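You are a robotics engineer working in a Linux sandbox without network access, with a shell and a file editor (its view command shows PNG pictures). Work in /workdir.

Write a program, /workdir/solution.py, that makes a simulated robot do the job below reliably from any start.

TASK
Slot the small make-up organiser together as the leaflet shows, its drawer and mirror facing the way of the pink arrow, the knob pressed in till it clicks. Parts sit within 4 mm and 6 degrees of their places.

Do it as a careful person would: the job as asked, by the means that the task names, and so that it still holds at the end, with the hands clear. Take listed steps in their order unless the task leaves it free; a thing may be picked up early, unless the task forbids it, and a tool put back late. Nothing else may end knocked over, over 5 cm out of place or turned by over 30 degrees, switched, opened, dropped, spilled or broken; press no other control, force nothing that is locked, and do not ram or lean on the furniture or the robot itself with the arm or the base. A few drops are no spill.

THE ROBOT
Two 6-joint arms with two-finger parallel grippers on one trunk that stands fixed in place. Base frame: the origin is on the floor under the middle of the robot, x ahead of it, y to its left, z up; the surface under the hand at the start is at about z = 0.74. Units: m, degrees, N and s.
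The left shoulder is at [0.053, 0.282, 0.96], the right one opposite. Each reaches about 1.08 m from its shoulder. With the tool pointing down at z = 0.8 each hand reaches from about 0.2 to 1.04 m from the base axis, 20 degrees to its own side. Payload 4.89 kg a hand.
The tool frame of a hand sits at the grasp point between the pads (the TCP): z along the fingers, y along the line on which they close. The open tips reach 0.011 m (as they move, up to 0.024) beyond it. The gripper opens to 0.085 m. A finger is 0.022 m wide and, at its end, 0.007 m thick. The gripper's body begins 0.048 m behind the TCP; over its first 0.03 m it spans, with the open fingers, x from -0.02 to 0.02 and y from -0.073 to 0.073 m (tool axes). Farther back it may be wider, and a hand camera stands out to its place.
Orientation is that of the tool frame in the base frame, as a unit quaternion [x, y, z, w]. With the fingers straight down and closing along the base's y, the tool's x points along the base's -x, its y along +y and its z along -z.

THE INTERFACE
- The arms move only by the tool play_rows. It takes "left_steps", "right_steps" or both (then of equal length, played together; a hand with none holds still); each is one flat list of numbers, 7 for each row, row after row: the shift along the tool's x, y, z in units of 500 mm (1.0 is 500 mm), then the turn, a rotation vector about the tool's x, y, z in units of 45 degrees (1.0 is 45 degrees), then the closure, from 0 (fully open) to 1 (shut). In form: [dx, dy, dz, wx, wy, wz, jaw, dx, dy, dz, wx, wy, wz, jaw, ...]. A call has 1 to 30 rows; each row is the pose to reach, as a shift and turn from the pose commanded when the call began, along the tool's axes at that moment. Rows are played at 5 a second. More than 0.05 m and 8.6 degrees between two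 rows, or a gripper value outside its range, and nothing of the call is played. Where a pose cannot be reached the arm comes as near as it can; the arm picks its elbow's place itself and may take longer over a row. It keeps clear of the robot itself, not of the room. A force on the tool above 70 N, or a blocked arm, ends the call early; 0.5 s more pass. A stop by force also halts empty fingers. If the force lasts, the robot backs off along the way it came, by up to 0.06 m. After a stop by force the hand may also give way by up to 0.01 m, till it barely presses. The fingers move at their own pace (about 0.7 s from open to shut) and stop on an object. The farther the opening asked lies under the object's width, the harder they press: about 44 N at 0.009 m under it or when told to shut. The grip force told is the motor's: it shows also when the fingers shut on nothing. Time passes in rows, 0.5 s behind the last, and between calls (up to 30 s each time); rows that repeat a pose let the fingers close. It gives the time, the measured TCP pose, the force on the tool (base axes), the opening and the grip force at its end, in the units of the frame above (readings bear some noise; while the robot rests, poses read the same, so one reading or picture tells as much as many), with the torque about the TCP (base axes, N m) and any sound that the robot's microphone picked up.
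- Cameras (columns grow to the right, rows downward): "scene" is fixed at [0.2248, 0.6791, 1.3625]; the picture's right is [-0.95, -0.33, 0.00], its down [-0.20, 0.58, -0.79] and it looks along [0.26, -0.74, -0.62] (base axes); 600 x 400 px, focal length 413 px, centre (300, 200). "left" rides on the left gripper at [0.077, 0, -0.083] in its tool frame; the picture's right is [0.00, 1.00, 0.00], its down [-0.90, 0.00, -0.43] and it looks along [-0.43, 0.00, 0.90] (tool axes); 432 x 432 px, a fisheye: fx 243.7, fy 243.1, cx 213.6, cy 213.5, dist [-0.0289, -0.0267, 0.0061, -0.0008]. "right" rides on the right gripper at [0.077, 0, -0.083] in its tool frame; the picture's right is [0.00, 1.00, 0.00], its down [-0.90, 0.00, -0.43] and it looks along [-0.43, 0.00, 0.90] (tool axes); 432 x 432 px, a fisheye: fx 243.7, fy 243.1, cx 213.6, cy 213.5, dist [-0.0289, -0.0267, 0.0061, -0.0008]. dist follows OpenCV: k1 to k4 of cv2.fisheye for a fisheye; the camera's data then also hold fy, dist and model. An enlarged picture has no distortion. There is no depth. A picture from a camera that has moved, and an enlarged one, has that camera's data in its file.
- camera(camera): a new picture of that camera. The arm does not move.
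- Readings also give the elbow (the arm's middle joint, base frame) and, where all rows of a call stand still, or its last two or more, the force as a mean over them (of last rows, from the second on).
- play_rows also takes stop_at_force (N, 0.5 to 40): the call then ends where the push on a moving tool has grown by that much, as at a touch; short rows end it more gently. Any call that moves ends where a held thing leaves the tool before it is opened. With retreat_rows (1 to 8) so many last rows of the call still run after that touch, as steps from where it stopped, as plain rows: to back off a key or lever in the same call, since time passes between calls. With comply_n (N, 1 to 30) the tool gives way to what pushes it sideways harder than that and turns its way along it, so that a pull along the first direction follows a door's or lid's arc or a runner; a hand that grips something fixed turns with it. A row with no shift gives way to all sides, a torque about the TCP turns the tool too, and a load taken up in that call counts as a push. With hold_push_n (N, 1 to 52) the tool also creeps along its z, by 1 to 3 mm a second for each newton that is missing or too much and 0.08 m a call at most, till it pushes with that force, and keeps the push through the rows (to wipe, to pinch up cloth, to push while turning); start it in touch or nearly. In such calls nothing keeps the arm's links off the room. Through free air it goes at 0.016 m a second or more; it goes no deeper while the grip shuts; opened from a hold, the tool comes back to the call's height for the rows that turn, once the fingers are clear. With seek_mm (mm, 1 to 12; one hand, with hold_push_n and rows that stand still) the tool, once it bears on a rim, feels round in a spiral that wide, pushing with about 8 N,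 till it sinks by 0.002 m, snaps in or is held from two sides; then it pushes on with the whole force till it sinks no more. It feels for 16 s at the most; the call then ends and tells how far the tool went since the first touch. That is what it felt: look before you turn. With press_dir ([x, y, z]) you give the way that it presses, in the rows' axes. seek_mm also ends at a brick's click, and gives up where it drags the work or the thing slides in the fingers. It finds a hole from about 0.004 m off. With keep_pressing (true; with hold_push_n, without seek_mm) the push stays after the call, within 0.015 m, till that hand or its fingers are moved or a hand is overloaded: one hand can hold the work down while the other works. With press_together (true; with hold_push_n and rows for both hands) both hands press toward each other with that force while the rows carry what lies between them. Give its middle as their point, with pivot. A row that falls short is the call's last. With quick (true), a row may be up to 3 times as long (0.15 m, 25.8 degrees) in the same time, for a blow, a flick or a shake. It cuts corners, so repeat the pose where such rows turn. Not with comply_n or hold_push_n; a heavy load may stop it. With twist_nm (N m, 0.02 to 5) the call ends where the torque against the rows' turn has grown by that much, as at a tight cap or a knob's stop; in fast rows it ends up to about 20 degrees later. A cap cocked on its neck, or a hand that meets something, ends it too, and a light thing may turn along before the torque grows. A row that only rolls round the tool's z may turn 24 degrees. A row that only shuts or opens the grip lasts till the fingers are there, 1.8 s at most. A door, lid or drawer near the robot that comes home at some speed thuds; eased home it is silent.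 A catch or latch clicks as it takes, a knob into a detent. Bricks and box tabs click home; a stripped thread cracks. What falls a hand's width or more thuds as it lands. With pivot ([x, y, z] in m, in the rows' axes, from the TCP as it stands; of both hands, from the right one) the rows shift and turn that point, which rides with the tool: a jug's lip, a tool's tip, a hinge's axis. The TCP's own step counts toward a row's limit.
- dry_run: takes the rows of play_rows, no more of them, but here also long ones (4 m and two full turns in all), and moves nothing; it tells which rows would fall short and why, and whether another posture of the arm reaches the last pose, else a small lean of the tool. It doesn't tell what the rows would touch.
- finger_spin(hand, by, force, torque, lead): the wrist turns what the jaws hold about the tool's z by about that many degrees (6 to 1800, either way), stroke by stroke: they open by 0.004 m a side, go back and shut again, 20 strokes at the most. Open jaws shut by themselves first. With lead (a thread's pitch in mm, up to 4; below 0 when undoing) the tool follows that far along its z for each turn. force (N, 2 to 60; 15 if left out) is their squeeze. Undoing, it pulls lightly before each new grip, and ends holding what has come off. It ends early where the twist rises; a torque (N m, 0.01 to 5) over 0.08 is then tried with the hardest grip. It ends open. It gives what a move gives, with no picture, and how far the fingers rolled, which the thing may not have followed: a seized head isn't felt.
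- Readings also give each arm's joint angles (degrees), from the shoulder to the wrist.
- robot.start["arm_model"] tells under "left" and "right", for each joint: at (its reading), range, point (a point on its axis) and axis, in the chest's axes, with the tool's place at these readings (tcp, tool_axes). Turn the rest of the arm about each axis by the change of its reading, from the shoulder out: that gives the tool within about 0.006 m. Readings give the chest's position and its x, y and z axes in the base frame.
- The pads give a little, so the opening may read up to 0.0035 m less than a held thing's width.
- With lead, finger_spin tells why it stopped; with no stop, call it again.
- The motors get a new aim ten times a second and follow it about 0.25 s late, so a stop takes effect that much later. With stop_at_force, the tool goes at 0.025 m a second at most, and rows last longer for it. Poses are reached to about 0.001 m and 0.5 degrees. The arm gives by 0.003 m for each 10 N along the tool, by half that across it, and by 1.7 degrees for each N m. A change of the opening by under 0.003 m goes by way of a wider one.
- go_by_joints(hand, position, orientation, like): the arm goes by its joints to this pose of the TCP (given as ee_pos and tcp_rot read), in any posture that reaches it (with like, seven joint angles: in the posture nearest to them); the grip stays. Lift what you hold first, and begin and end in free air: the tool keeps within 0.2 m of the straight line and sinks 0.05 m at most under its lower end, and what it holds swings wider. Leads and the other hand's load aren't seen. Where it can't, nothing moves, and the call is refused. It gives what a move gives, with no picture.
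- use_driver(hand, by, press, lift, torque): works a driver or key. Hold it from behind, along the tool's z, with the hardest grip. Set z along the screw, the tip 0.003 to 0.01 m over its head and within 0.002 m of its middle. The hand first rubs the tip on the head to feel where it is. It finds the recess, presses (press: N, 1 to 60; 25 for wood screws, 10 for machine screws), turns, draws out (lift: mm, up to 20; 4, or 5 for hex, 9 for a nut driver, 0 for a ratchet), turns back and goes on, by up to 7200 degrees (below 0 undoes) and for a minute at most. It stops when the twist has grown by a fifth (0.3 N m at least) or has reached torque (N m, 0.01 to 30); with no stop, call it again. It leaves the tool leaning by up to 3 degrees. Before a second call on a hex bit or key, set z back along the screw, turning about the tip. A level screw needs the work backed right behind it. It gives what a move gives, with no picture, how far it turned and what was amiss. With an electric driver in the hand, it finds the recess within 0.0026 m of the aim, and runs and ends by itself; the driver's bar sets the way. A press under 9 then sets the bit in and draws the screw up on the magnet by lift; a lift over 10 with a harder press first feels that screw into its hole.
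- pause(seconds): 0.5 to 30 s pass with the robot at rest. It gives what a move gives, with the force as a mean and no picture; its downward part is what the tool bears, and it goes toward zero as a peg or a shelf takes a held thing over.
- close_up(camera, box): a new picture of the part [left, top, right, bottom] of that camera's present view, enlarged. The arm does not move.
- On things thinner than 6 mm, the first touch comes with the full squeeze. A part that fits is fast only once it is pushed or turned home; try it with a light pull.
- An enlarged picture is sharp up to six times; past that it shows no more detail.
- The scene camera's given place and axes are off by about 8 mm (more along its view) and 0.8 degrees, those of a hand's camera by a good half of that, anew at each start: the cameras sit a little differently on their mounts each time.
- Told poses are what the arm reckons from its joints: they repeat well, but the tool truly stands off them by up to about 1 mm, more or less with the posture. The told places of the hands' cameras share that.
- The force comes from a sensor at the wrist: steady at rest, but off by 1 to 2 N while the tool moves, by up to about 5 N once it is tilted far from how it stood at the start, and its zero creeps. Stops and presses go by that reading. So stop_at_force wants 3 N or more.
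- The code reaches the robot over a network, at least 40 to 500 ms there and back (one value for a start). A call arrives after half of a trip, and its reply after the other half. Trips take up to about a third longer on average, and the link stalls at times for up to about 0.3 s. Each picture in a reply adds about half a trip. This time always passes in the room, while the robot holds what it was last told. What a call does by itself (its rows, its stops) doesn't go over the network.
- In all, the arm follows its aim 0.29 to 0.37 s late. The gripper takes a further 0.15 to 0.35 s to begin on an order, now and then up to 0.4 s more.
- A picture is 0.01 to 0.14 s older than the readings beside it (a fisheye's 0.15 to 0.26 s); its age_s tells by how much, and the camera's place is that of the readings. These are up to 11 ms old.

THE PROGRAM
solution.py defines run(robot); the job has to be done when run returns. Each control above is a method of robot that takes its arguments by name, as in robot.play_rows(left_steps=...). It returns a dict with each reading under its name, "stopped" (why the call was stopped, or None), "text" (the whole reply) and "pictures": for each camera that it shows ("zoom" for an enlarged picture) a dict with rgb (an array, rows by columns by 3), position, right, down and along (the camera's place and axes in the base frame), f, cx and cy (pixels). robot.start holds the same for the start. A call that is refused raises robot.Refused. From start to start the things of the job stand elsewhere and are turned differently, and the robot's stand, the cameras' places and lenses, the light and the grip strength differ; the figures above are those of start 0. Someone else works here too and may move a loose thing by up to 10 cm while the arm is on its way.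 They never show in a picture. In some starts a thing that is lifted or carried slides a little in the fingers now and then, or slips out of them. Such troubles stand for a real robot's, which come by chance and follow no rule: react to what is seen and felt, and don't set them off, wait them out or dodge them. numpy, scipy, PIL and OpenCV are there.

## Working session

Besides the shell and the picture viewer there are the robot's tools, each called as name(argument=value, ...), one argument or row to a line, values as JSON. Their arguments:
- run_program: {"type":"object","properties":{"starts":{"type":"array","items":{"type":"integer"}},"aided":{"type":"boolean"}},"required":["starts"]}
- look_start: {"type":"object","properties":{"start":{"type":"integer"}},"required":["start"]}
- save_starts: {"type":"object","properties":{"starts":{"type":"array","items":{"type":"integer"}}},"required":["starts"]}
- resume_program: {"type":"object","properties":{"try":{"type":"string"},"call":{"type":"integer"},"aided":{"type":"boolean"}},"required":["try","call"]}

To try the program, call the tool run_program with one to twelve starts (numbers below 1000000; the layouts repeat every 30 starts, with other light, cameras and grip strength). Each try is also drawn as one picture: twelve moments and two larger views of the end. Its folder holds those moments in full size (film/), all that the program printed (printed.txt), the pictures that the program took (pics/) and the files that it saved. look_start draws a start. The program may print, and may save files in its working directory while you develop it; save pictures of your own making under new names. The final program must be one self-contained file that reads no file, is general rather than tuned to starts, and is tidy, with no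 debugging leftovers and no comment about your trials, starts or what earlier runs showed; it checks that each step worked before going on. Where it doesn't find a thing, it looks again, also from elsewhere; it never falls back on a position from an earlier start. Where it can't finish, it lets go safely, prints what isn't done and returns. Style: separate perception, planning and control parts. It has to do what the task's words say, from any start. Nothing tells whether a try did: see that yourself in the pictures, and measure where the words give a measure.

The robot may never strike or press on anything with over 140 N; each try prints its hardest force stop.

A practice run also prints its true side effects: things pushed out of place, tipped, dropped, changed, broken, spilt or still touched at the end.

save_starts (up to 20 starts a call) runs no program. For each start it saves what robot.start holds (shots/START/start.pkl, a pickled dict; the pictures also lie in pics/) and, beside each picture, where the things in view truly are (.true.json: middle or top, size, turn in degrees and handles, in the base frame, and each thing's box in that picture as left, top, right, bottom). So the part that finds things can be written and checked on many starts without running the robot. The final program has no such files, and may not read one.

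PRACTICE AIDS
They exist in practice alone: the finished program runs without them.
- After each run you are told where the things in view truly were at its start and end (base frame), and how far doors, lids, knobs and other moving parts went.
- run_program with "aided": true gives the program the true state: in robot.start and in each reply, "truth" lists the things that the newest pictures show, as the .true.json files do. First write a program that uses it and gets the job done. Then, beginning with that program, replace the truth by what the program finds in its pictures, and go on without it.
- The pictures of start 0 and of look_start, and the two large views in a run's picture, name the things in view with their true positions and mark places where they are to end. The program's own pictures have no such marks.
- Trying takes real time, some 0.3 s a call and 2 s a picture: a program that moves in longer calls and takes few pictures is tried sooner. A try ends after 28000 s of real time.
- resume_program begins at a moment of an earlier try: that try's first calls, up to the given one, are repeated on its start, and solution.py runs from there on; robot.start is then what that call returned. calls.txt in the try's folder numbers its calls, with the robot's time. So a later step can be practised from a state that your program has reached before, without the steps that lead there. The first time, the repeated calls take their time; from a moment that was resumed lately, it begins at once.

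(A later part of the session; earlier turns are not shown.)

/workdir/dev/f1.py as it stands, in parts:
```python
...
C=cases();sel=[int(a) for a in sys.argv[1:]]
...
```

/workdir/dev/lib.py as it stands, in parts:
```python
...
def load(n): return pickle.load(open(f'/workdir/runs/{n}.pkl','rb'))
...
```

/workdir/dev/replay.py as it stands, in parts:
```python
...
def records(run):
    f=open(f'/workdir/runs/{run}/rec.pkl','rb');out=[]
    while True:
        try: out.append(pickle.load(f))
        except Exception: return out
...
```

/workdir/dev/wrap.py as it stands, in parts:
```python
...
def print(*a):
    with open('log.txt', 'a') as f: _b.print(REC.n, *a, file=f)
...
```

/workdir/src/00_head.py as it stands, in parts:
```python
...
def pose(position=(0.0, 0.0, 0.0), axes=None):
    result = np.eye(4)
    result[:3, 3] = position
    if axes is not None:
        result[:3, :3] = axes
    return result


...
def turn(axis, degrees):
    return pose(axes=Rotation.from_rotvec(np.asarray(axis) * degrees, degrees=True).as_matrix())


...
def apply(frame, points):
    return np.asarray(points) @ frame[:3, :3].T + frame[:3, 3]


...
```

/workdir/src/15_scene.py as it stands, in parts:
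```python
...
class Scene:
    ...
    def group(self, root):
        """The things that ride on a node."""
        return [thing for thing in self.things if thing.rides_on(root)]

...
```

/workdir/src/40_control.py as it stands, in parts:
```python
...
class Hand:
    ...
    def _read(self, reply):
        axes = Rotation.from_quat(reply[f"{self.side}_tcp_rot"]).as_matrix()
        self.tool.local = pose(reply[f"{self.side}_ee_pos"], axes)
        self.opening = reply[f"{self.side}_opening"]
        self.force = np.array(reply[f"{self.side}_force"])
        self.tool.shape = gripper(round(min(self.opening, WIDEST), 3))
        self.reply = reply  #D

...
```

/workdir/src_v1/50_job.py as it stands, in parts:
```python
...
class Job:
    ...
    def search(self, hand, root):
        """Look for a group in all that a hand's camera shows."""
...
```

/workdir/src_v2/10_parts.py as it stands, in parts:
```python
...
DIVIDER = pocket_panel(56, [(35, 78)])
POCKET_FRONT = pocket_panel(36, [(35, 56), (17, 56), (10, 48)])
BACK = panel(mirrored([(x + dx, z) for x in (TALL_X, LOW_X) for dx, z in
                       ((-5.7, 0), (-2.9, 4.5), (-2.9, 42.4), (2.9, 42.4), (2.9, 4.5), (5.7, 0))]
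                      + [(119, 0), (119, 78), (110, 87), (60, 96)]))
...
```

```bash
cd /workdir && for d in runs/013* runs/015* runs/016*; do echo "# $d"; grep -E 'next:|down|Trying|dropped' $d/log.txt | cut -c1-150 | awk '/next:/{n=$0; sub(/.*next: /,"",n); c=0; next} {print n": "$0}' ; done | cut -c1-150 | head -150; cat dev/t7.py dev/t3.py dev/lib.py | head -120
```

```text
# runs/013_start0
: 85 down [0.02 0.38 1.2  0.13 0.03 0.07] True [-0.1 -0.3  0.9]
: 106 down [ 0.58  0.24  0.6   0.05 -0.08 -0.11] True [ 0.4  0.5 -0.2]
: 128 down [ 0.17 -0.3  -0.16  0.08 -0.04  0.29] True [-0.7  0.2  0.1]
: 150 down [ 0.36 -0.03  0.2   0.22 -0.06 -0.23] True [-1.2  0.5  1.4]
: 174 down [-0.36 -0.29  0.52 -0.2   0.05 -0.13] True [ 0.5 -0.4  0.6]
: 196 down [-0.74 -0.08  0.19 -0.1  -0.04 -0.15] True [ 1.  -0.7  1.4]
: 218 down [-0.11  0.2   0.14  0.01  0.32 -0.11] True [0.3 0.  0.8]
: 240 down [ 0.32 -0.58 -0.02 -0.21  0.05 -0.2 ] True [0.6 0.2 0.8]
: 262 down [ 0.59  0.22 -0.2  -0.02 -0.17 -0.12] True [ 1.1 -0.3  0.7]
: 285 down [-0.16  0.56  0.31  0.09  0.23 -0.12] True [1.1 0.  0.6]
: 348 down [  0.11  -0.26 104.66  -0.2   -0.1   -0.16] False [-0.3  0.1 -0.1]
: 353 down [-0.61  0.   93.16  0.37  0.13  0.2 ] True [-0.4  0.4 -0.1]
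: 357 down [  0.07   0.42 104.49   0.27  -0.07   0.03] False [-0.6 -0.1 -0.7]
: 363 down [ 0.05  0.81  0.63  0.27  0.29 -0.01] True [0.4 0.4 1.1]
: 391 down [-0.41 -0.21 -3.79 -0.09 -0.12  0.17] False [ 0.5 -0.2  0.1]
: 396 down [-0.55  0.4  -3.49  0.45  0.04 -0.15] False [ 0.4 -0.7  3. ]
: 401 down [-0.44  0.57 -3.31  0.4   0.32 -0.15] False [ 1.2 -0.2  3.1]
: 406 down [-0.93  0.56 -3.25  0.38  0.33 -0.17] False [ 0.1 -0.5  2.8]
: 411 down [-0.68  0.64 -3.31  0.4   0.45 -0.22] False [ 0.1 -0.5  2.8]
: 416 down [-0.73  0.62 -3.35  0.39  0.16 -0.23] False [ 0.1 -0.9  2.6]
: 421 down [-0.18  0.65 -3.16  0.24  0.27 -0.26] False [0.7 0.  0.6]
: 426 down [-0.4   0.59 -3.59  0.46  0.13 -0.21] False [ 1.  -0.7  0.6]
: 431 down [-0.08  0.6  -3.52  0.41  0.01 -0.21] False [ 0.8 -0.9  0.5]
: 436 down [-0.23  0.52 -3.69  0.42  0.15 -0.2 ] False [0.8 0.  1. ]
: 441 down [-0.5   0.58 -4.01  0.4   0.04 -0.2 ] False [ 1.  -0.2  0.7]
: 446 down [-0.22  0.27 -3.41 -0.17  0.34 -0.16] False [0.4 0.1 3.1]
: 454 down [-0.47 -0.04 -3.84  0.11  0.12  0.1 ] False [1.  0.  1.8]
: 459 down [-1.02  0.16 -3.43  0.05  0.3  -0.27] False [ 0.8 -0.4  3.3]
: 464 down [-0.69  0.14 -3.43  0.06  0.38 -0.18] False [0.6 0.2 2.7]
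: 469 down [-0.77  0.16 -3.28  0.07  0.23 -0.17] False [ 0.5 -0.5  3. ]
: 474 down [-0.6   0.16 -3.35  0.07  0.33 -0.17] False [ 0.5 -0.3  2.9]
: 479 down [-0.45 -0.16 -3.4   0.09  0.24 -0.17] False [1.2 0.1 2.5]
: 484 down [-0.93 -0.01 -3.3   0.09  0.3  -0.19] False [ 1.4 -0.5  2.5]
: 489 down [-0.97  0.02 -3.4   0.07  0.34 -0.21] False [ 1.1 -0.4  3. ]
: 494 down [-0.91 -0.1  -3.26  0.07  0.48 -0.23] False [ 0.7 -0.7  2.4]
: 499 down [-0.92 -0.25 -3.19  0.09  0.44 -0.22] False [ 0.8 -0.3  3.2]
: 504 down [-0.88 -0.06 -3.23  0.06  0.28 -0.24] False [ 0.7 -0.3  3.2]
: 509 down [-0.83 -0.19 -3.45  0.07  0.32 -0.23] False [ 0.8 -0.3  3. ]
: 517 down [-0.3   0.31 -3.48  0.07 -0.08 -0.12] True [ 0.4 -0.6  0.4]
# runs/013_start13
:     job.lay_knob_down();checkpoint(job,'laid')
:   File "solution.py", line 1545, in lay_knob_down
# runs/013_start15
: 86 down [ 1.06 -0.29  1.08 -0.   -0.04  0.13] True [-0.3 -0.3  1.4]
: 107 down [-0.26 -0.76  0.07 -0.16  0.09  0.07] True [-0.2  0.1  1. ]
: 129 down [-0.44 -0.24 -0.11 -0.02  0.07  0.16] True [ 0.2 -0.4  0.6]
: 151 down [ 1.05  0.08 -0.2  -0.05 -0.11  0.1 ] True [-0.6 -0.4  0.4]
: 174 down [ 0.63  0.32  7.56  0.11 -0.27  0.02] True [-0.1 -0.2 -0.1]
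: 179 down [-0.51 -0.03 -0.23 -0.21 -0.04 -0.32] True [ 0.9 -0.2  0.8]
: 201 down [-0.77  0.33  0.04  0.14  0.26 -0.31] True [ 0.9 -0.7  0.7]
: 223 down [-0.01  0.26  0.04  0.01 -0.34 -0.12] True [ 0.7 -0.5  1.3]
: 245 down [-0.09  0.64  6.57  0.12  0.2  -0.08] True [0.2 0.  0.2]
: 250 down [-0.15 -0.11  0.81 -0.05 -0.17 -0.18] True [-0.2 -0.4  1.9]
: 273 down [0.22 0.66 0.48 0.2  0.03 0.23] True [-0.2  0.1  1. ]
: 298 down [ 0.37  0.22  0.25  0.18  0.2  -0.1 ] True [0.6 0.5 0.7]
# runs/013_start9
# runs/015_start1
: 62 Trying again: the knob is not where it was.
first tall wall: 117 down [ 0.99  0.18  0.71  0.06 -0.12 -0.08] True [0.5 0.4 1. ]
second tall wall: 132 Trying again: the left arm did not get where it was sent.
# runs/015_start13
first tall wall: 98 down [0.28 0.07 0.38 0.18 0.   0.12] True [ 0.  -0.2  0.6]
second tall wall: 119 down [ 0.31  0.09  0.4   0.22 -0.05 -0.04] True [0.2 0.7 0.6]
first low side: 141 down [ 0.25 -0.66  0.17  0.19  0.27  0.19] True [-0.7 -0.8  0. ]
second low side: 157 Trying again: the left hand met something on its way down.
second low side: 166 down [ 0.61 -0.92  0.51 -0.32 -0.03  0.01] True [-0.6 -0.3 -0.2]
first divider: 183 Trying again: the right arm did not get where it was sent.
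# runs/015_start2
first tall wall: 94 down [ 0.21  0.22  0.49  0.12  0.07 -0.08] True [0.  0.4 0.4]
second tall wall: 115 down [ 0.35 -0.23  0.49 -0.15 -0.15 -0.2 ] True [ 0.1 -0.3 -0.4]
first low side: 137 down [ 0.49 -0.41  0.05 -0.22 -0.    0.04] True [-0.3 -0.2  0.9]
second low side: 159 down [ 0.79 -0.31  0.26 -0.01 -0.03  0.2 ] True [-0.3 -0.2  1. ]
first divider: 183 down [-0.05  0.1   0.01 -0.1  -0.17 -0.05] True [-0.3  0.4  1.1]
second divider: 205 down [-0.1   0.75  0.33  0.03 -0.14  0.04] True [-0.4 -0.2  2.3]
first pocket front: 227 down [ 0.1   0.29  7.42  0.06 -0.15  0.09] True [0.2 0.2 0.2]
first pocket front: 232 down [ 0.05  0.44  6.35  0.04 -0.12 -0.45] True [0.1 0.  0. ]
first pocket front: 237 down [-0.25 -0.11  0.12  0.02  0.2   0.18] True [-0.3  0.   1.9]
second pocket front: 259 down [-0.22  0.41 -0.01 -0.02  0.09  0.11] True [-0.2  0.3  0.8]
back: 281 down [-0.06  0.13  0.    0.01 -0.18  0.12] True [-0.4  0.1  1.3]
drawer: 306 down [ 0.26 -0.08 -0.    0.08 -0.29 -0.22] True [1.  1.2 1.3]
cover: 368 down [ -0.45   0.26 104.21   0.08  -0.22  -0.01] False [-0.3 -0.1 -0.5]
cover: 374 down [ 0.4   0.05  0.17 -0.2  -0.24  0.02] True [0.2 0.  0.3]
mirror: 398 down [-0.29  0.34  0.21  0.32  0.05  0.08] True [ 0.2 -1.2  0.9]
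# runs/015_start4
first tall wall: 95 down [-0.26 -0.59  0.68 -0.23  0.12 -0.22] True [ 0.2 -0.5  0.5]
second tall wall: 116 down [ 0.09 -0.59 -0.13 -0.03  0.05  0.21] True [-0.1 -0.6  1.1]
first low side: 138 down [ 0.5  -0.32  0.41  0.02 -0.1   0.22] True [ 0.3 -0.7  1. ]
second low side: 160 down [-0.51 -0.26  0.83  0.2   0.1   0.01] True [ 0.5 -0.6 -0.2]
first divider: 185 down [ 0.45  0.28  0.02  0.03 -0.13 -0.21] True [-0.5  0.1  0.2]
second divider: 207 down [-0.14  0.04  0.38 -0.04 -0.09 -0.08] True [0.  0.2 0.9]
first pocket front: 229 down [ 0.19 -0.12 -0.23  0.01 -0.09  0.21] True [-0.2  0.3  0.4]
second pocket front: 251 down [0.44 0.11 0.08 0.03 0.02 0.14] True [-0.5  0.2  0.3]
back: 272 down [-0.02  0.89 -0.61  0.31  0.03 -0.02] True [-0.6  0.1 -0.5]
drawer: 294 down [ -0.69   0.31 137.85   0.56  -0.09   0.26] True [ 0.  -0.1  0.2]
drawer: 300 down [-0.07  0.3   0.18 -0.1  -0.24  0.14] True [-0.4  0.1 -0.3]
cover: 359 Trying again: the floor is not where it was.
cover: 379 down [-0.5   0.52  6.01  0.18 -0.17  0.1 ] True [-0.3 -0.4  0.5]
cover: 383 down [  1.06  -0.68 104.06   0.01  -0.12   0.12] False [ 0.  -0.3 -0.9]
cover: 388 down [ 0.54 -0.23 91.08 -0.11  0.05  0.17] True [ 0.2  0.1 -0.5]
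cover: 391 Trying again: the floor is not where it was.
cover: 411 down [0.48 0.35 0.57 0.07 0.14 0.09] True [ 0.2 -0.4  0.5]
mirror: 436 down [ 0.33  0.29 -0.25  0.04 -0.06  0.17] True [-0.2 -0.1 -0.1]
# runs/016_start10
first tall wall: 73 down [-0.14 -0.07  0.24  0.03  0.01  0.04] True [-0.3  0.5  0.2]
second tall wall: 89 Trying again: the left arm did not get where it was sent.
# runs/016_start11
first tall wall: 68 down [-0.14  0.34  0.75  0.07  0.04 -0.09] True [0.  0.4 0.7]
second tall wall: 89 down [ 0.61 -1.07  0.46 -0.41 -0.01 -0.06] True [-0.2  0.4  0.3]
first low side: 111 down [-0.45  0.21 -0.2  -0.05  0.22 -0.05] True [0.6 0.1 1.1]
second low side: 134 down [ 0.39  0.42  0.61  0.1  -0.04  0.19] True [ 0.5 -0.6  0.3]
first divider: 158 down [ 0.21  0.11  0.2  -0.11 -0.07 -0.18] True [ 0.3 -0.1  1.3]
second divider: 180 down [-0.12  0.7   7.45  0.4   0.13  0.16] True [ 0.1 -0.3  0.2]
second divider: 185 down [-0.24  0.86  0.45 -0.    0.28  0.02] True [-0.1 -0.2  0.7]
first pocket front: 208 down [-0.29  0.16 -0.04 -0.15  0.06  0.01] True [0.2 0.  1.2]
first pocket front: 225 == checkpoint call 225 t=404.7 dropped second pocket front
first pocket front: 251 == checkpoint call 251 t=450.5 dropped back
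first pocket front: 279 == checkpoint call 279 t=495.8 dropped cover
# runs/016_start12
first tall wall: 67 down [ 0.01 -0.84  8.53 -0.29 -0.07 -0.2 ] True [ 0.2  0.  -0.7]
first tall wall: 72 down [0.21 0.01 0.7  0.09 0.07 0.13] True [ 0.6 -0.4  0.8]
second tall wall: 93 down [-0.37  0.11  0.43  0.05  0.08  0.17] True [ 0.8 -0.3  0.6]
first low side: 115 down [ 0.67 -0.31  0.2  -0.29  0.07  0.06] True [ 1.2 -0.5  0.3]
second low side: 137 down [0.13 0.4  0.18 0.12 0.08 0.31] True [ 1.  -0.5  0.3]
first divider: 161 down [-0.11  0.83  0.15 -0.03  0.02  0.09] True [ 0.5 -0.1  1.5]
second divider: 181 down [  0.5   -0.42 111.41   0.06  -0.23  -0.12] False [0.6 0.  0.9]
second divider: 187 down [0.2  0.97 0.81 0.17 0.06 0.29] True [0.5 0.1 1.7]
first pocket front: 210 down [-0.09 -0.05 -0.03  0.18  0.04 -0.13] True [0.5 0.1 1.4]
second pocket front: 233 down [-0.    0.73  6.45  0.43 -0.   -0.08] True [ 0.6 -0.4  0.3]
second pocket front: 238 down [-0.06  1.07  7.63  0.14 -0.02 -0.02] True [0.1 0.  0.5]
second pocket front: 243 down [ 0.63  0.61  7.07  0.16 -0.26 -0.08] True [ 0.6 -0.2  0.4]
second pocket front: 248 down [ 0.16 -0.75  0.54 -0.05 -0.1  -0.03] True [0.4 0.4 1.4]
back: 272 down [-0.09  0.7  -0.53  0.17  0.07  0.18] True [ 1.3 -0.9  0.6]
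drawer: 298 down [-0.5  -0.32 -1.22 -0.04 -0.08  0.1 ] True [0.6 0.  1.5]
cover: 323 down [ 0.59  0.26  5.33 -0.06 -0.06 -0.23] True [ 1.1 -1.5  1. ]
cover: 327 down [ -0.41  -1.32 117.3   -0.11 -20.84   0.2 ] False [ 1.4 -0.9 -0.6]
cover: 333 down [ 0.41  0.43  5.12 -0.03  0.19 -0.27] True [ 1.1 -1.3  0.8]
cover: 337 down [ -1.14  -0.49 118.13   0.15 -21.03  -0.08] False [ 1.2 -1.1 -1.1]
cover: 343 down [-0.48 -0.61 30.75  0.09 -0.18 -0.17] True [ 0.9 -0.8 -0.3]
cover: 346 Trying again: the floor is not where it was.
cover: 366 down [ 0.2   0.37 -0.16 -0.15 -0.02 -0.1 ] True [1.6 0.3 0.4]
cover: 385 == checkpoint call 385 t=762.0 dropped mirror
# runs/016_start3
: 64 == checkpoint call 64 t=122.9 dropped first tall wall
: 91 == checkpoint call 91 t=171.5 dropped first low side
: 117 == checkpoint call 117 t=220.5 dropped cover
# runs/016_start5
first tall wall: 66 down [ 0.22 -0.05  1.02  0.04 -0.09  0.24] True [-0.4  0.   0.7]
first tall wall: 82 == checkpoint call 82 t=149.6 dropped second tall wall
first tall wall: 111 == checkpoint call 111 t=202.2 dropped drawer
exec(open('/workdir/dev/t3.py').read().split("if __name__=='__main__':\n  for")[0])
for s in range(30):
    sc=true_scene(s);out=[]
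    for p in sc.parts:
        sg=1 if p.world[1,3]>sc.floor.world[1,3]/2 else -1
        if p is sc.knob:
            out.append([[len(ranked_steadyings(sc,sc.floor.world@p.goal@g.tool,-k)) for g in p.grasps] for k in (1,-1)])
        else:
            G=ranked_grasps(sc,p,sg);out.append(len(G))
        p.parent,p.local=sc.floor,p.goal
    print(s,out,flush=True)
"""offline planning check on the 30 true layouts"""
exec(open('/workdir/dev/lib.py').read());exec(open('/workdir/dev/lay.py').read().split('if __name__')[0])
def true_scene(s):
    sc=Scene();sc.unseen=set();L=layout(s)
    get=lambda n:sorted([t for t in L if t['name']==n],key=lambda t:t['centre'][0])
    def at(t,z=TABLE_Z,flip=False): return shift(*t['centre'][:2],z)@turn(Z,t['yaw'])
    f=get('white organiser floor')[0];sc.floor.local=at(f,.75)
    for r,names in zip(sc.racks,(['low white side','tall white wall'],['cat-ear mirror','pink pocket front','lilac divider'],['long pink back'])):
        T=[t for n in names for t in get(n)];r.local=shift(*np.mean([t['centre'][:2] for t in T],0),TABLE_Z)@turn(Z,-90+(T[0]['yaw']+180)%180-90)
    sc.holder.local=shift(f['centre'][0]-.12,f['centre'][1]-.06,TABLE_Z)
    sc.cover.local=at(get('lilac drawer cover')[0]);d=get('small organiser drawer')[0];sc.drawer.local=shift(*d['centre'][:2],TABLE_Z)@turn(Z,-180+(d['yaw']+180)%180)
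    k=get('gold drawer knob')[0];ax=apply(turn(Z,-90)@turn(Y,k['tilt']),Z);sc.knob.local=axis_frame(np.array(k['centre'])+.005*ax,ax)
    return sc
if __name__=='__main__':
  for s in range(30):
    sc=true_scene(s);sg=1 if sc.knob.world[1,3]>sc.floor.world[1,3] else -1;t=time.time()
    G=ranked_tipping_grasps(sc,sg);S=list(free_spots(sc,sc.knob))
    if not G: print(s,'NO GRASP');continue
    g=G[0];T=sc.knob.world@g.tool
    print(s,len(G),'lean',g.lean,'yaw',round(wrist_angles(T,sg)[1]),'clear',clearance(T,.031,sc.cloud(sc.knob)),'depth %.1f'%((finger_reach(.015)-inverse(g.tool)[2,3])*1e3),np.array(laying_lean(g)),[(p[:2].round(2).tolist(),[round(wrist_angles(x,sg)[1]) for x in ranked_layings(sc,g,p,sg)[:3]]) for p in S[:2]],len(S),'%.1fs'%(time.time()-t))
import glob,pickle,sys,time,json
exec(''.join(open(f).read() for f in sorted(glob.glob('/workdir/src/*.py'))))
np.set_printoptions(precision=2,suppress=True,linewidth=200)
def load(n): return pickle.load(open(f'/workdir/runs/{n}.pkl','rb'))
def tw(a,b): return twist_between(a,b)*[1000,1000,1000,1,1,1]
def overlay(view,items,screens=(),s=1,gain=1.4):
    im=np.clip(view.lens['rgb'][...,::-1]*gain,0,255).astype(np.uint8);im=cv2.resize(im,None,fx=s,fy=s,interpolation=cv2.INTER_CUBIC)
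    for k,it in enumerate(items):
        p,d=view.visible_edges(it,[*items,*screens])
        for u in view.pixels(apply(it.world,p)):
            cv2.circle(im,tuple(int(round(x)) for x in ((u+.5)*s-.5)*16),10,[(0,0,255),(0,255,0),(255,255,0)][k%3],-1,cv2.LINE_AA,4)
    return im
def mont(ims,cols,out='/workdir/pics/m.png'):
    ims=[cv2.resize(i,ims[0].shape[1::-1]) if i.shape!=ims[0].shape else i for i in ims]
    while len(ims)%cols: ims.append(ims[0]*0)
    cv2.imwrite(out,np.vstack([np.hstack(ims[i:i+cols]) for i in range(0,len(ims),cols)]))
```

```bash
cd /workdir && grep -h -A2 "fits" runs/01[356]*/log.txt | grep -B2 "floor is not" | cut -c1-200; echo; grep -h "fits" runs/01[356]*/log.txt | sed 's/.*\[//;s/\]//;s/,//g' | python3 -c "
import sys,numpy as np
A=np.array([[float(x) for x in l.split()] for l in sys.stdin]);print(len(A));print(np.percentile(A,[0,1,2,5,10,25,50],axis=0).round(2))"; cat dev/f1.py dev/f1.sh dev/cases.py dev/f3.py; ls dev
```

```text
359    fits [0.78, 0.47, 0.89, 0.8]
359 measure floor [-1.57  1.97 -0.87  0.48] part [-0.45  0.01  0.19 -0.22  0.19 -0.12] miss [  1.94  -1.76 106.86   0.11  -0.04  -0.46]
359 Trying again: the floor is not where it was.
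--
391    fits [0.75, 0.54, 0.88, 0.79]
391 measure floor [-0.02  0.08  0.17  0.03] part [ 1.49  0.35  0.33  0.42 -4.47 -0.16] miss [ 2.03  0.03 91.23  0.33 -4.42 -0.01]
391 Trying again: the floor is not where it was.
--
346    fits [0.72, 0.3, 0.8, 0.69]
346 measure floor [-0.36  0.14 -0.18  0.2 ] part [-0.4   0.36  0.22  0.1   1.71  0.1 ] miss [-0.45 -0.48 31.14  0.26  1.6  -0.27]
346 Trying again: the floor is not where it was.

206
[[0.59 0.3  0.01 0.15]
 [0.62 0.54 0.01 0.16]
 [0.64 0.58 0.01 0.41]
 [0.68 0.62 0.42 0.68]
 [0.69 0.68 0.51 0.74]
 [0.74 0.74 0.67 0.8 ]
 [0.78 0.77 0.79 0.85]]
exec(open('/workdir/dev/cases.py').read())
import os
C=cases();sel=[int(a) for a in sys.argv[1:]]
def setup(k):
    c=C[k];sc,by=scene_of(c['state'])
    for j in range(k):
        if C[j]['run']==c['run'] and os.path.exists(f'/tmp/f_{j}.pkl'):
            p=by[C[j]['name']];p.local=pickle.load(open(f'/tmp/f_{j}.pkl','rb'))[0][-1];sc.unseen-=set(sc.group(p))
    return c,sc,by[c['name']],[View(l,Node(w)) for l,w in c['views']]
if sys.argv[0].endswith('f1.py'):
  for k in sel:
    c,sc,part,views=setup(k);t=time.time()
    items,known=sc.group(part),sc.others()
    a=fit_fallen(views,c['state']['hands'][c['side']][3],sc,part,c['spot']);pickle.dump([(part.local,)],open(f'/tmp/f_{k}.pkl','wb'))
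    print(k,c['name'],'%.0fs'%(time.time()-t),round(a,2),(sc.corners(part).mean(0)*1000).round(),part.local[:3,2],flush=True)
    cv2.imwrite(f'/tmp/f_{k}.png',overlay(views[len(views)//2],items,known,gain=220/np.percentile(views[0].lens['rgb'],98)))
cd /workdir; export OMP_NUM_THREADS=1 OPENBLAS_NUM_THREADS=1; python3 dev/f1.py 0 1 2 3 4 5 6 > /tmp/a.txt 2>&1 & python3 dev/f1.py 7 8 9 10 11 12 13 14 > /tmp/b.txt 2>&1; wait; cat /tmp/a.txt /tmp/b.txt; python3 -c "
exec(open('/workdir/dev/lib.py').read())
mont([cv2.resize(cv2.imread(f'/tmp/f_{k}.png'),(360,360),interpolation=cv2.INTER_AREA) for k in range(15)],5)"
exec(open('/workdir/dev/lib.py').read())
def cases():
    out=[]
    for f in sorted(glob.glob('/workdir/runs/*/cases.pkl')):
        for c in pickle.load(open(f,'rb')): c['run']=f.split('/')[-2];out.append(c)
    return out
def scene_of(state):
    sc=Scene();by={t.name:t for t in sc.things};sc.unseen=set()
    for n,(local,parent,unseen) in state['things'].items():
        by[n].local,by[n].parent=local,by.get(parent)
        if unseen: sc.unseen.add(by[n])
    return sc,by
def bright(rgb): return np.clip(rgb[...,::-1]*(220/max(60,np.percentile(rgb,98))),0,255).astype(np.uint8).copy()
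if __name__=='__main__' and sys.argv[0].endswith('cases.py'):
    ims=[]
    for k,c in enumerate(cases()):
        im=bright(c['views'][len(c['views'])//2][0]['rgb']);cv2.putText(im,f"{k} {c['run'][4:]} {c['name']} n={len(c['views'])}",(4,16),0,.55,(0,255,255));ims.append(cv2.resize(im,(360,360),interpolation=cv2.INTER_AREA))
    mont(ims,5)
import sys;args=sys.argv[1:];sys.argv=sys.argv[:1]
exec(open('/workdir/dev/f1.py').read())
GT=pickle.load(open('/workdir/dev/fallen_gt.pkl','rb'))
def d(g): return f"w{g.width*1e3:.0f} at {(apply(g.tool,finger_reach(g.width)*Z)*1e3).round().astype(int)} z{g.tool[:3,2].round(1)} f{g.flaw:.1f}"
def chain(sc,part,sg,g):
    out=[]
    for _ in range(4):
        if any(g is e for e in ranked_placing_grasps(sc,part,sg)): return out
        g,f=next(handovers(sc,part,g,sg),(None,None));sg=-sg
        if g is None: return out+['NONE']
        out.append(d(g))
    return out+['LONG']
if sys.argv[0].endswith('f3.py'):
  for k in map(int,args):
    c,sc,part,views=setup(k);part.local=GT[k];t=time.time()
    for j in range(k):
        if C[j]['run']==c['run']: sc.unseen|=set(sc.group([p for p in sc.parts if p.name==C[j]['name']][0]))
    n=len(all_grasps(sc,part));t1=time.time()-t;P=ranked_pickings(sc,part);t2=time.time()-t
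    if not P: print(k,part.name,n,'NO PICK');continue
    sg,g=P[0];T=part.world@g.tool
    print(k,part.name,n,len(P),sg,d(g),'lean %.0f'%np.linalg.norm(wrist_angles(T,sg)[0]),'clear',clearance(T,g.width+PLAY,sc.cloud(part)),chain(sc,part,sg,g),'%.0f %.0f %.0fs'%(t1,t2,time.time()-t),len(sc.cloud(part)),flush=True)
base0.py
c1.py
c2.py
c3.py
cases.py
dump.py
e1.py
e2.py
e3.py
e4.py
e5.py
e6.py
ed.py
ev.sh
f1.py
f1.sh
f2.py
f3.py
fallen_gt.pkl
g1.py
g2.py
g3.py
geo.py
grab.py
j6.py
k1.py
k2.py
lay.py
lib.py
mont.py
replay.py
s0.py
t1.py
t2.py
t3.py
t4.py
t5.py
t6.py
t7.py
v1.py
v2.py
v3.py
v4.py
wrap.py
```

```bash
cd /workdir && python3 - <<'E'
s=open('dev/f1.py').read()
s=s.replace("part.local[:3,2],flush=True)","'err',np.round(min(np.linalg.norm(apply(part.local@f,part.shape.corners)-apply(GT[k],part.shape.corners),axis=1).max() for f in [pose()]+([turn(Z,180)] if part.shape in (DIVIDER,POCKET_FRONT,BACK) else []))*1e3,1),flush=True)")
s=s.replace("import os\n","import os\nGT=pickle.load(open('/workdir/dev/fallen_gt.pkl','rb'))\n")
s=s.replace("if C[j]['run']==c['run'] and os.path.exists(f'/tmp/f_{j}.pkl'):","if C[j]['run']==c['run']:").replace("p.local=pickle.load(open(f'/tmp/f_{j}.pkl','rb'))[0][-1]","p.local=GT[j]")
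open('dev/f1.py','w').write(s)
E
time bash dev/f1.sh 2>&1 | cut -c1-200
```

```text
fallen [(357, 0.87), (104, 0.45), (107, 0.45), (357, 0.87), (100, 0.48), (90, 0.45), (99, 0.46), (104, 0.48), (94, 0.41), (92, 0.44), (90, 0.44), (89, 0.41)]
Traceback (most recent call last):
  File "/workdir/dev/f1.py", line 15, in <module>
    a=fit_fallen(views,c['state']['hands'][c['side']][3],sc,part,c['spot']);pickle.dump([(part.local,)],open(f'/tmp/f_{k}.pkl','wb'))
  File "<string>", line 1038, in fit_fallen
NameError: name 'fmt' is not defined. Did you mean: 'Fit'?
fallen [(776, 0.78), (33, 0.32), (-72, 0.29), (105, 0.41), (91, 0.46), (56, 0.46), (52, 0.42), (22, 0.38), (112, 0.47), (75, 0.42), (63, 0.46), (62, 0.43)]
Traceback (most recent call last):
  File "/workdir/dev/f1.py", line 15, in <module>
    a=fit_fallen(views,c['state']['hands'][c['side']][3],sc,part,c['spot']);pickle.dump([(part.local,)],open(f'/tmp/f_{k}.pkl','wb'))
  File "<string>", line 1038, in fit_fallen
NameError: name 'fmt' is not defined. Did you mean: 'Fit'?
real	0m48.823s
user	1m12.509s
sys	0m5.297s
```

```bash
cd /workdir && grep '^def fmt' dev/wrap.py >> dev/lib.py && time bash dev/f1.sh 2>&1 | cut -c1-200
```

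```text
fallen [(357, 0.87), (104, 0.45), (107, 0.45), (357, 0.87), (100, 0.48), (90, 0.45), (99, 0.46), (104, 0.48), (94, 0.41), (92, 0.44), (90, 0.44), (89, 0.41)]
   -> 352 0.85 [418.8 -240.6 754.2 yaw -88.4 tilt 0.4]
0 second pocket front 49s 1 [ 419. -241.  778.] err 0.0
fallen [(964, 0.81), (262, 0.37), (254, 0.37), (967, 0.81), (970, 0.81), (249, 0.37), (257, 0.37), (966, 0.81), (264, 0.43), (-21, 0.26), (-19, 0.27), (265, 0.45)]
   -> 969 0.81 [491.9 -23.3 762.5 yaw -177.0 tilt 59.0]
1 back 26s 1 [492. -64. 787.] err 0.0
fallen [(401, 0.82), (110, 0.51), (278, 0.61), (228, 0.71), (283, 0.61), (231, 0.71), (400, 0.82), (110, 0.51), (227, 0.71), (282, 0.61), (112, 0.52), (401, 0.82)]
   -> 399 0.82 [275.0 -72.4 763.3 yaw 94.5 tilt 172.7]
2 cover 34s 1 [270. -73. 757.] err 0.0
fallen [(353, 0.8), (-14, 0.28), (65, 0.39), (302, 0.61), (302, 0.6), (61, 0.38), (-9, 0.29), (345, 0.78), (36, 0.43), (35, 0.47), (25, 0.45), (23, 0.4)]
   -> 350 0.8 [430.9 -86.4 769.4 yaw -43.1 tilt 104.2]
3 mirror 35s 1 [ 410. -112.  761.] err 0.0
fallen [(1064, 0.87), (42, 0.38), (-91, 0.3), (347, 0.52), (128, 0.39), (-104, 0.29), (-34, 0.33), (320, 0.44), (81, 0.34), (-99, 0.3), (-133, 0.27), (-58, 0.28)]
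   -> 1064 0.88 [522.3 123.1 797.0 yaw -180.0 tilt 90.1]
4 first tall wall 30s 1 [522.  57. 797.] err 0.0
fallen [(802, 0.82), (164, 0.4), (160, 0.39), (303, 0.47), (306, 0.48), (162, 0.39), (162, 0.4), (801, 0.82), (149, 0.3), (-47, 0.2), (-30, 0.24), (-37, 0.22)]
   -> 803 0.82 [404.1 104.0 753.5 yaw -57.3 tilt 75.5]
5 first low side 30s 1 [432. 123. 762.] err 0.0
fallen [(513, 0.83), (223, 0.72), (410, 0.84), (121, 0.55), (410, 0.84), (122, 0.56), (514, 0.84), (222, 0.72), (221, 0.71), (513, 0.84), (122, 0.56), (410, 0.84)]
   -> 514 0.84 [394.2 29.0 756.2 yaw -74.5 tilt 5.6]
6 cover 34s 1 [389.  28. 763.] err 0.0
fallen [(776, 0.78), (33, 0.32), (-72, 0.29), (105, 0.41), (91, 0.46), (56, 0.46), (52, 0.42), (22, 0.38), (112, 0.47), (75, 0.42), (63, 0.46), (62, 0.43)]
   -> 773 0.78 [452.5 55.9 757.9 yaw -3.7 tilt 0.1]
7 second tall wall 32s 1 [453.  56. 824.] err 0.0
fallen [(331, 0.52), (109, 0.48), (320, 0.51), (60, 0.45), (304, 0.5), (61, 0.47), (331, 0.55), (88, 0.51), (63, 0.44), (367, 0.55), (75, 0.48), (276, 0.48)]
   -> 337 0.52 [421.4 -5.4 791.3 yaw -4.7 tilt 89.9]
8 drawer 40s 1 [392.  12. 792.] err 0.1
fallen [(195, 0.63), (60, 0.39), (56, 0.39), (193, 0.63), (57, 0.6), (73, 0.64), (70, 0.64), (57, 0.6), (86, 0.68), (10, 0.45), (10, 0.45), (85, 0.68)]
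   -> 197 0.63 [486.0 -35.9 817.3 yaw 105.0 tilt 37.1]
9 first divider 37s 1 [480. -16. 845.] err 0.0
fallen [(518, 0.84), (35, 0.44), (-6, 0.38), (83, 0.47), (82, 0.5), (-36, 0.36), (-52, 0.37), (-75, 0.3), (-1, 0.42), (169, 0.56), (-34, 0.42), (10, 0.42)]
   -> 520 0.85 [407.7 -9.4 758.8 yaw -26.1 tilt 0.1]
10 first low side 32s 1 [408.  -9. 794.] err 0.0
fallen [(1009, 0.88), (230, 0.38), (224, 0.38), (1013, 0.88), (740, 0.71), (100, 0.32), (82, 0.29), (736, 0.71), (133, 0.33), (-66, 0.25), (-79, 0.23), (121, 0.32)]
   -> 1014 0.89 [478.2 -46.3 775.4 yaw -173.7 tilt 51.8]
11 back 26s 1 [478.  -9. 805.] err 0.2
fallen [(798, 0.81), (135, 0.39), (140, 0.38), (395, 0.57), (211, 0.43), (-6, 0.32), (-4, 0.34), (116, 0.41), (168, 0.44), (-10, 0.3), (-61, 0.29), (89, 0.38)]
   -> 796 0.81 [367.7 49.5 753.0 yaw -85.7 tilt 96.7]
12 second low side 31s 1 [333.  47. 749.] err 0.0
fallen [(280, 0.69), (28, 0.41), (48, 0.44), (231, 0.65), (18, 0.49), (-5, 0.44), (6, 0.47), (6, 0.49), (28, 0.52), (16, 0.51), (45, 0.57), (28, 0.5)]
   -> 278 0.69 [433.6 -126.0 841.3 yaw -97.4 tilt 0.1]
13 mirror 35s 1 [ 434. -126.  875.] err 0.0
fallen [(283, 0.68), (80, 0.54), (333, 0.65), (145, 0.6), (335, 0.64), (151, 0.61), (285, 0.68), (87, 0.55), (169, 0.64), (335, 0.63), (86, 0.55), (303, 0.7)]
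   -> 335 0.65 [301.8 -4.7 750.1 yaw -123.7 tilt 7.2]
14 cover 28s 1 [297.  -2. 756.] err 0.0
real	4m21.168s
user	7m56.088s
sys	0m16.890s
```

```bash
cd /workdir && for k in "in rack" "between" "track"; do echo $k; grep -h " $k " runs/01[356]*/log.txt | grep -v knob | sed "s/.*$k//" | grep -oE ' [01]\.[0-9]+' -m100000 | head -0; grep -h " $k " runs/01[356]*/log.txt | grep -v "knob track"| python3 -c "
import sys,re,numpy as np
A=np.array([float(re.search(r' ([01]\.\d+)',l).group(1)) for l in sys.stdin]);print(len(A),np.sort(A)[:12],np.median(A))"; done; grep -h " grip " runs/01[356]*/log.txt | awk '{print $5}' | sort -n | uniq -c | tr '\n' ';'; echo; grep -h '  ! ' runs/01[356]*/log.txt | sed 's/^[0-9]* *! t=[0-9.]* //' | sed 's/[0-9.-]\+/N/g' | sort | uniq -c | sort -rn | cut -c1-260 | head -20; cat runs/016_start3/printed.txt | head; ls runs/016_start3
```

```text
in rack
83 [0.35 0.38 0.41 0.41 0.41 0.49 0.56 0.57 0.59 0.59 0.59 0.61] 0.72
between
109 [0.28 0.54 0.57 0.59 0.59 0.61 0.67 0.68 0.7  0.71 0.72 0.74] 0.81
track
100 [0.69 0.71 0.72 0.72 0.73 0.73 0.74 0.74 0.74 0.74 0.75 0.75] 0.81
     40 0.0048;     25 0.0049;      2 0.005;      1 0.0051;      8 0.0052;     13 0.0053;      1 0.0143;      2 0.0144;      3 0.0147;      8 0.0148;      5 0.0149;
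     10 heard: thud
      4 stopped in row N (left hand): the held thing left the tool; the commanded pose is now the measured one
      3 heard: snap
      2 left hand out of reach, approached as far as the arm can: row N (row N: the arm would meet the other arm; short by N m and N degrees)
      1 stopped in row N (right hand): the held thing left the tool; the commanded pose is now the measured one
      1 stopped in row N (right hand): it sank and bears again, or is held from two sides; the commanded pose is now the measured one
      1 stopped in row N (left hand): the arm was blocked (forearm on something outside); the commanded pose is now the measured one
      1 stopped in row N (left hand): it sank and bears again, or is held from two sides; the commanded pose is now the measured one
calls.txt
cases.pkl
film
film.png
log.txt
pics
printed.txt
rec.pkl
solution.py
state117.pkl
state42.pkl
state64.pkl
state91.pkl
```

```bash
cd /workdir && cat > dev/s1.py <<'E'
exec(open('/workdir/dev/lib.py').read())
import re,collections
def recs(d):
    f=open(d+'/rec.pkl','rb');out=[]
    while True:
        try: out.append(pickle.load(f))
        except EOFError: return out
def tool(r,s): return pose(r[s+'_ee_pos'],Rotation.from_quat(r[s+'_tcp_rot']).as_matrix())
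if __name__=='__main__' and sys.argv[0].endswith('s1.py'):
  C=collections.Counter()
  for d in sorted(glob.glob('/workdir/runs/01[356]*')):
    for n,kw,r in recs(d):
        if r.get('stopped'): C[re.sub(r'[-0-9.]+','N',[l for l in r['text'].splitlines() if 'stopped' in l][0])]+=1
  for k,v in C.items(): print(v,k)
E
python3 dev/s1.py; grep -h "in rack 0.[34]" -B3 runs/01[356]*/log.txt | grep -E "in rack|next" | cut -c1-120; grep -B8 "forearm on something" runs/01[356]*/log.txt | cut -c1-200
```

```text
50 stopped in row N (left hand): the force on the tool changed by as much as was asked; the commanded pose now lies on the row's line, as far along as the tool got
43 stopped in row N (right hand): the force on the tool changed by as much as was asked; the commanded pose now lies on the row's line, as far along as the tool got
1 stopped in row N (left hand): the arm was blocked (forearm on something outside); the commanded pose is now the measured one
4 stopped in row N (left hand): the held thing left the tool; the commanded pose is now the measured one
1 stopped in row N (right hand): the held thing left the tool; the commanded pose is now the measured one
1 stopped in row N (left hand): it sank and bears again, or is held from two sides; the commanded pose is now the measured one
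1 stopped in row N (right hand): it sank and bears again, or is held from two sides; the commanded pose is now the measured one
249 in rack 0.38 0.89 [ 0.32 -0.03  0.   -0.03 -0.   -0.  ]
265 == checkpoint call 265 t=471.6 next: back
268 in rack 0.41 0.88 [ 0.25  0.    0.   -0.02 -0.   -0.01]
257 == checkpoint call 257 t=548.3 next: back
260 in rack 0.41 0.88 [-0.32 -0.08  0.    0.04 -0.   -0.03]
244 in rack 0.49 0.88 [ 0.24 -0.01  0.   -0.    0.    0.  ]
254 == checkpoint call 254 t=469.6 next: back
259 in rack 0.35 0.88 [ 0.17 -0.02  0.    0.    0.    0.01]
124 in rack 0.41 0.9 [ 0.46  0.02  0.    0.04 -0.   -0.  ]
runs/013_start13/log.txt-42 search right knob holder 0.91 0.81 [375.8 -23.6 740.0 yaw -90.5 tilt 0.0] [1.48, 1.48, 1.48, 1.48]
runs/013_start13/log.txt-43 specks [(0.81, array([0.35, 0.11])), (0.0, array([0.35, 0.06])), (0.0, array([0.34, 0.17]))]
runs/013_start13/log.txt-51 knob [True, True] [(0.98, [-0.0, 0.0, 1.0]), (0.47, [0.4, -0.4, -0.8])] 0.79 0.4 [352.5 99.2 756.6 yaw 0.0 tilt 2.2]
runs/013_start13/log.txt-51 == checkpoint call 51 t=71.5 survey
runs/013_start13/log.txt-53 lay left [341.3 103.9 771.7 yaw -22.5 tilt 30.0] -> [626.1 -48.6 763.7 yaw 120.0 tilt 55.0] [633.0 -60.6 750.3 yaw -164.1 tilt 83.4]
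runs/013_start13/log.txt-56 knob track 0.79 [ 0.3   0.02 -0.    0.    0.   -0.  ]
runs/013_start13/log.txt-59 between 0.98 0.82
runs/013_start13/log.txt-60 grip left -30 0.0144 [-1.2 -2.5 -0.7] [-0.47  0.07 -0.02  0.17 -0.17  0.05]
runs/013_start13/log.txt:63   ! t=102.6 stopped in row 26 (left hand): the arm was blocked (forearm on something outside); the commanded pose is now the measured one
```

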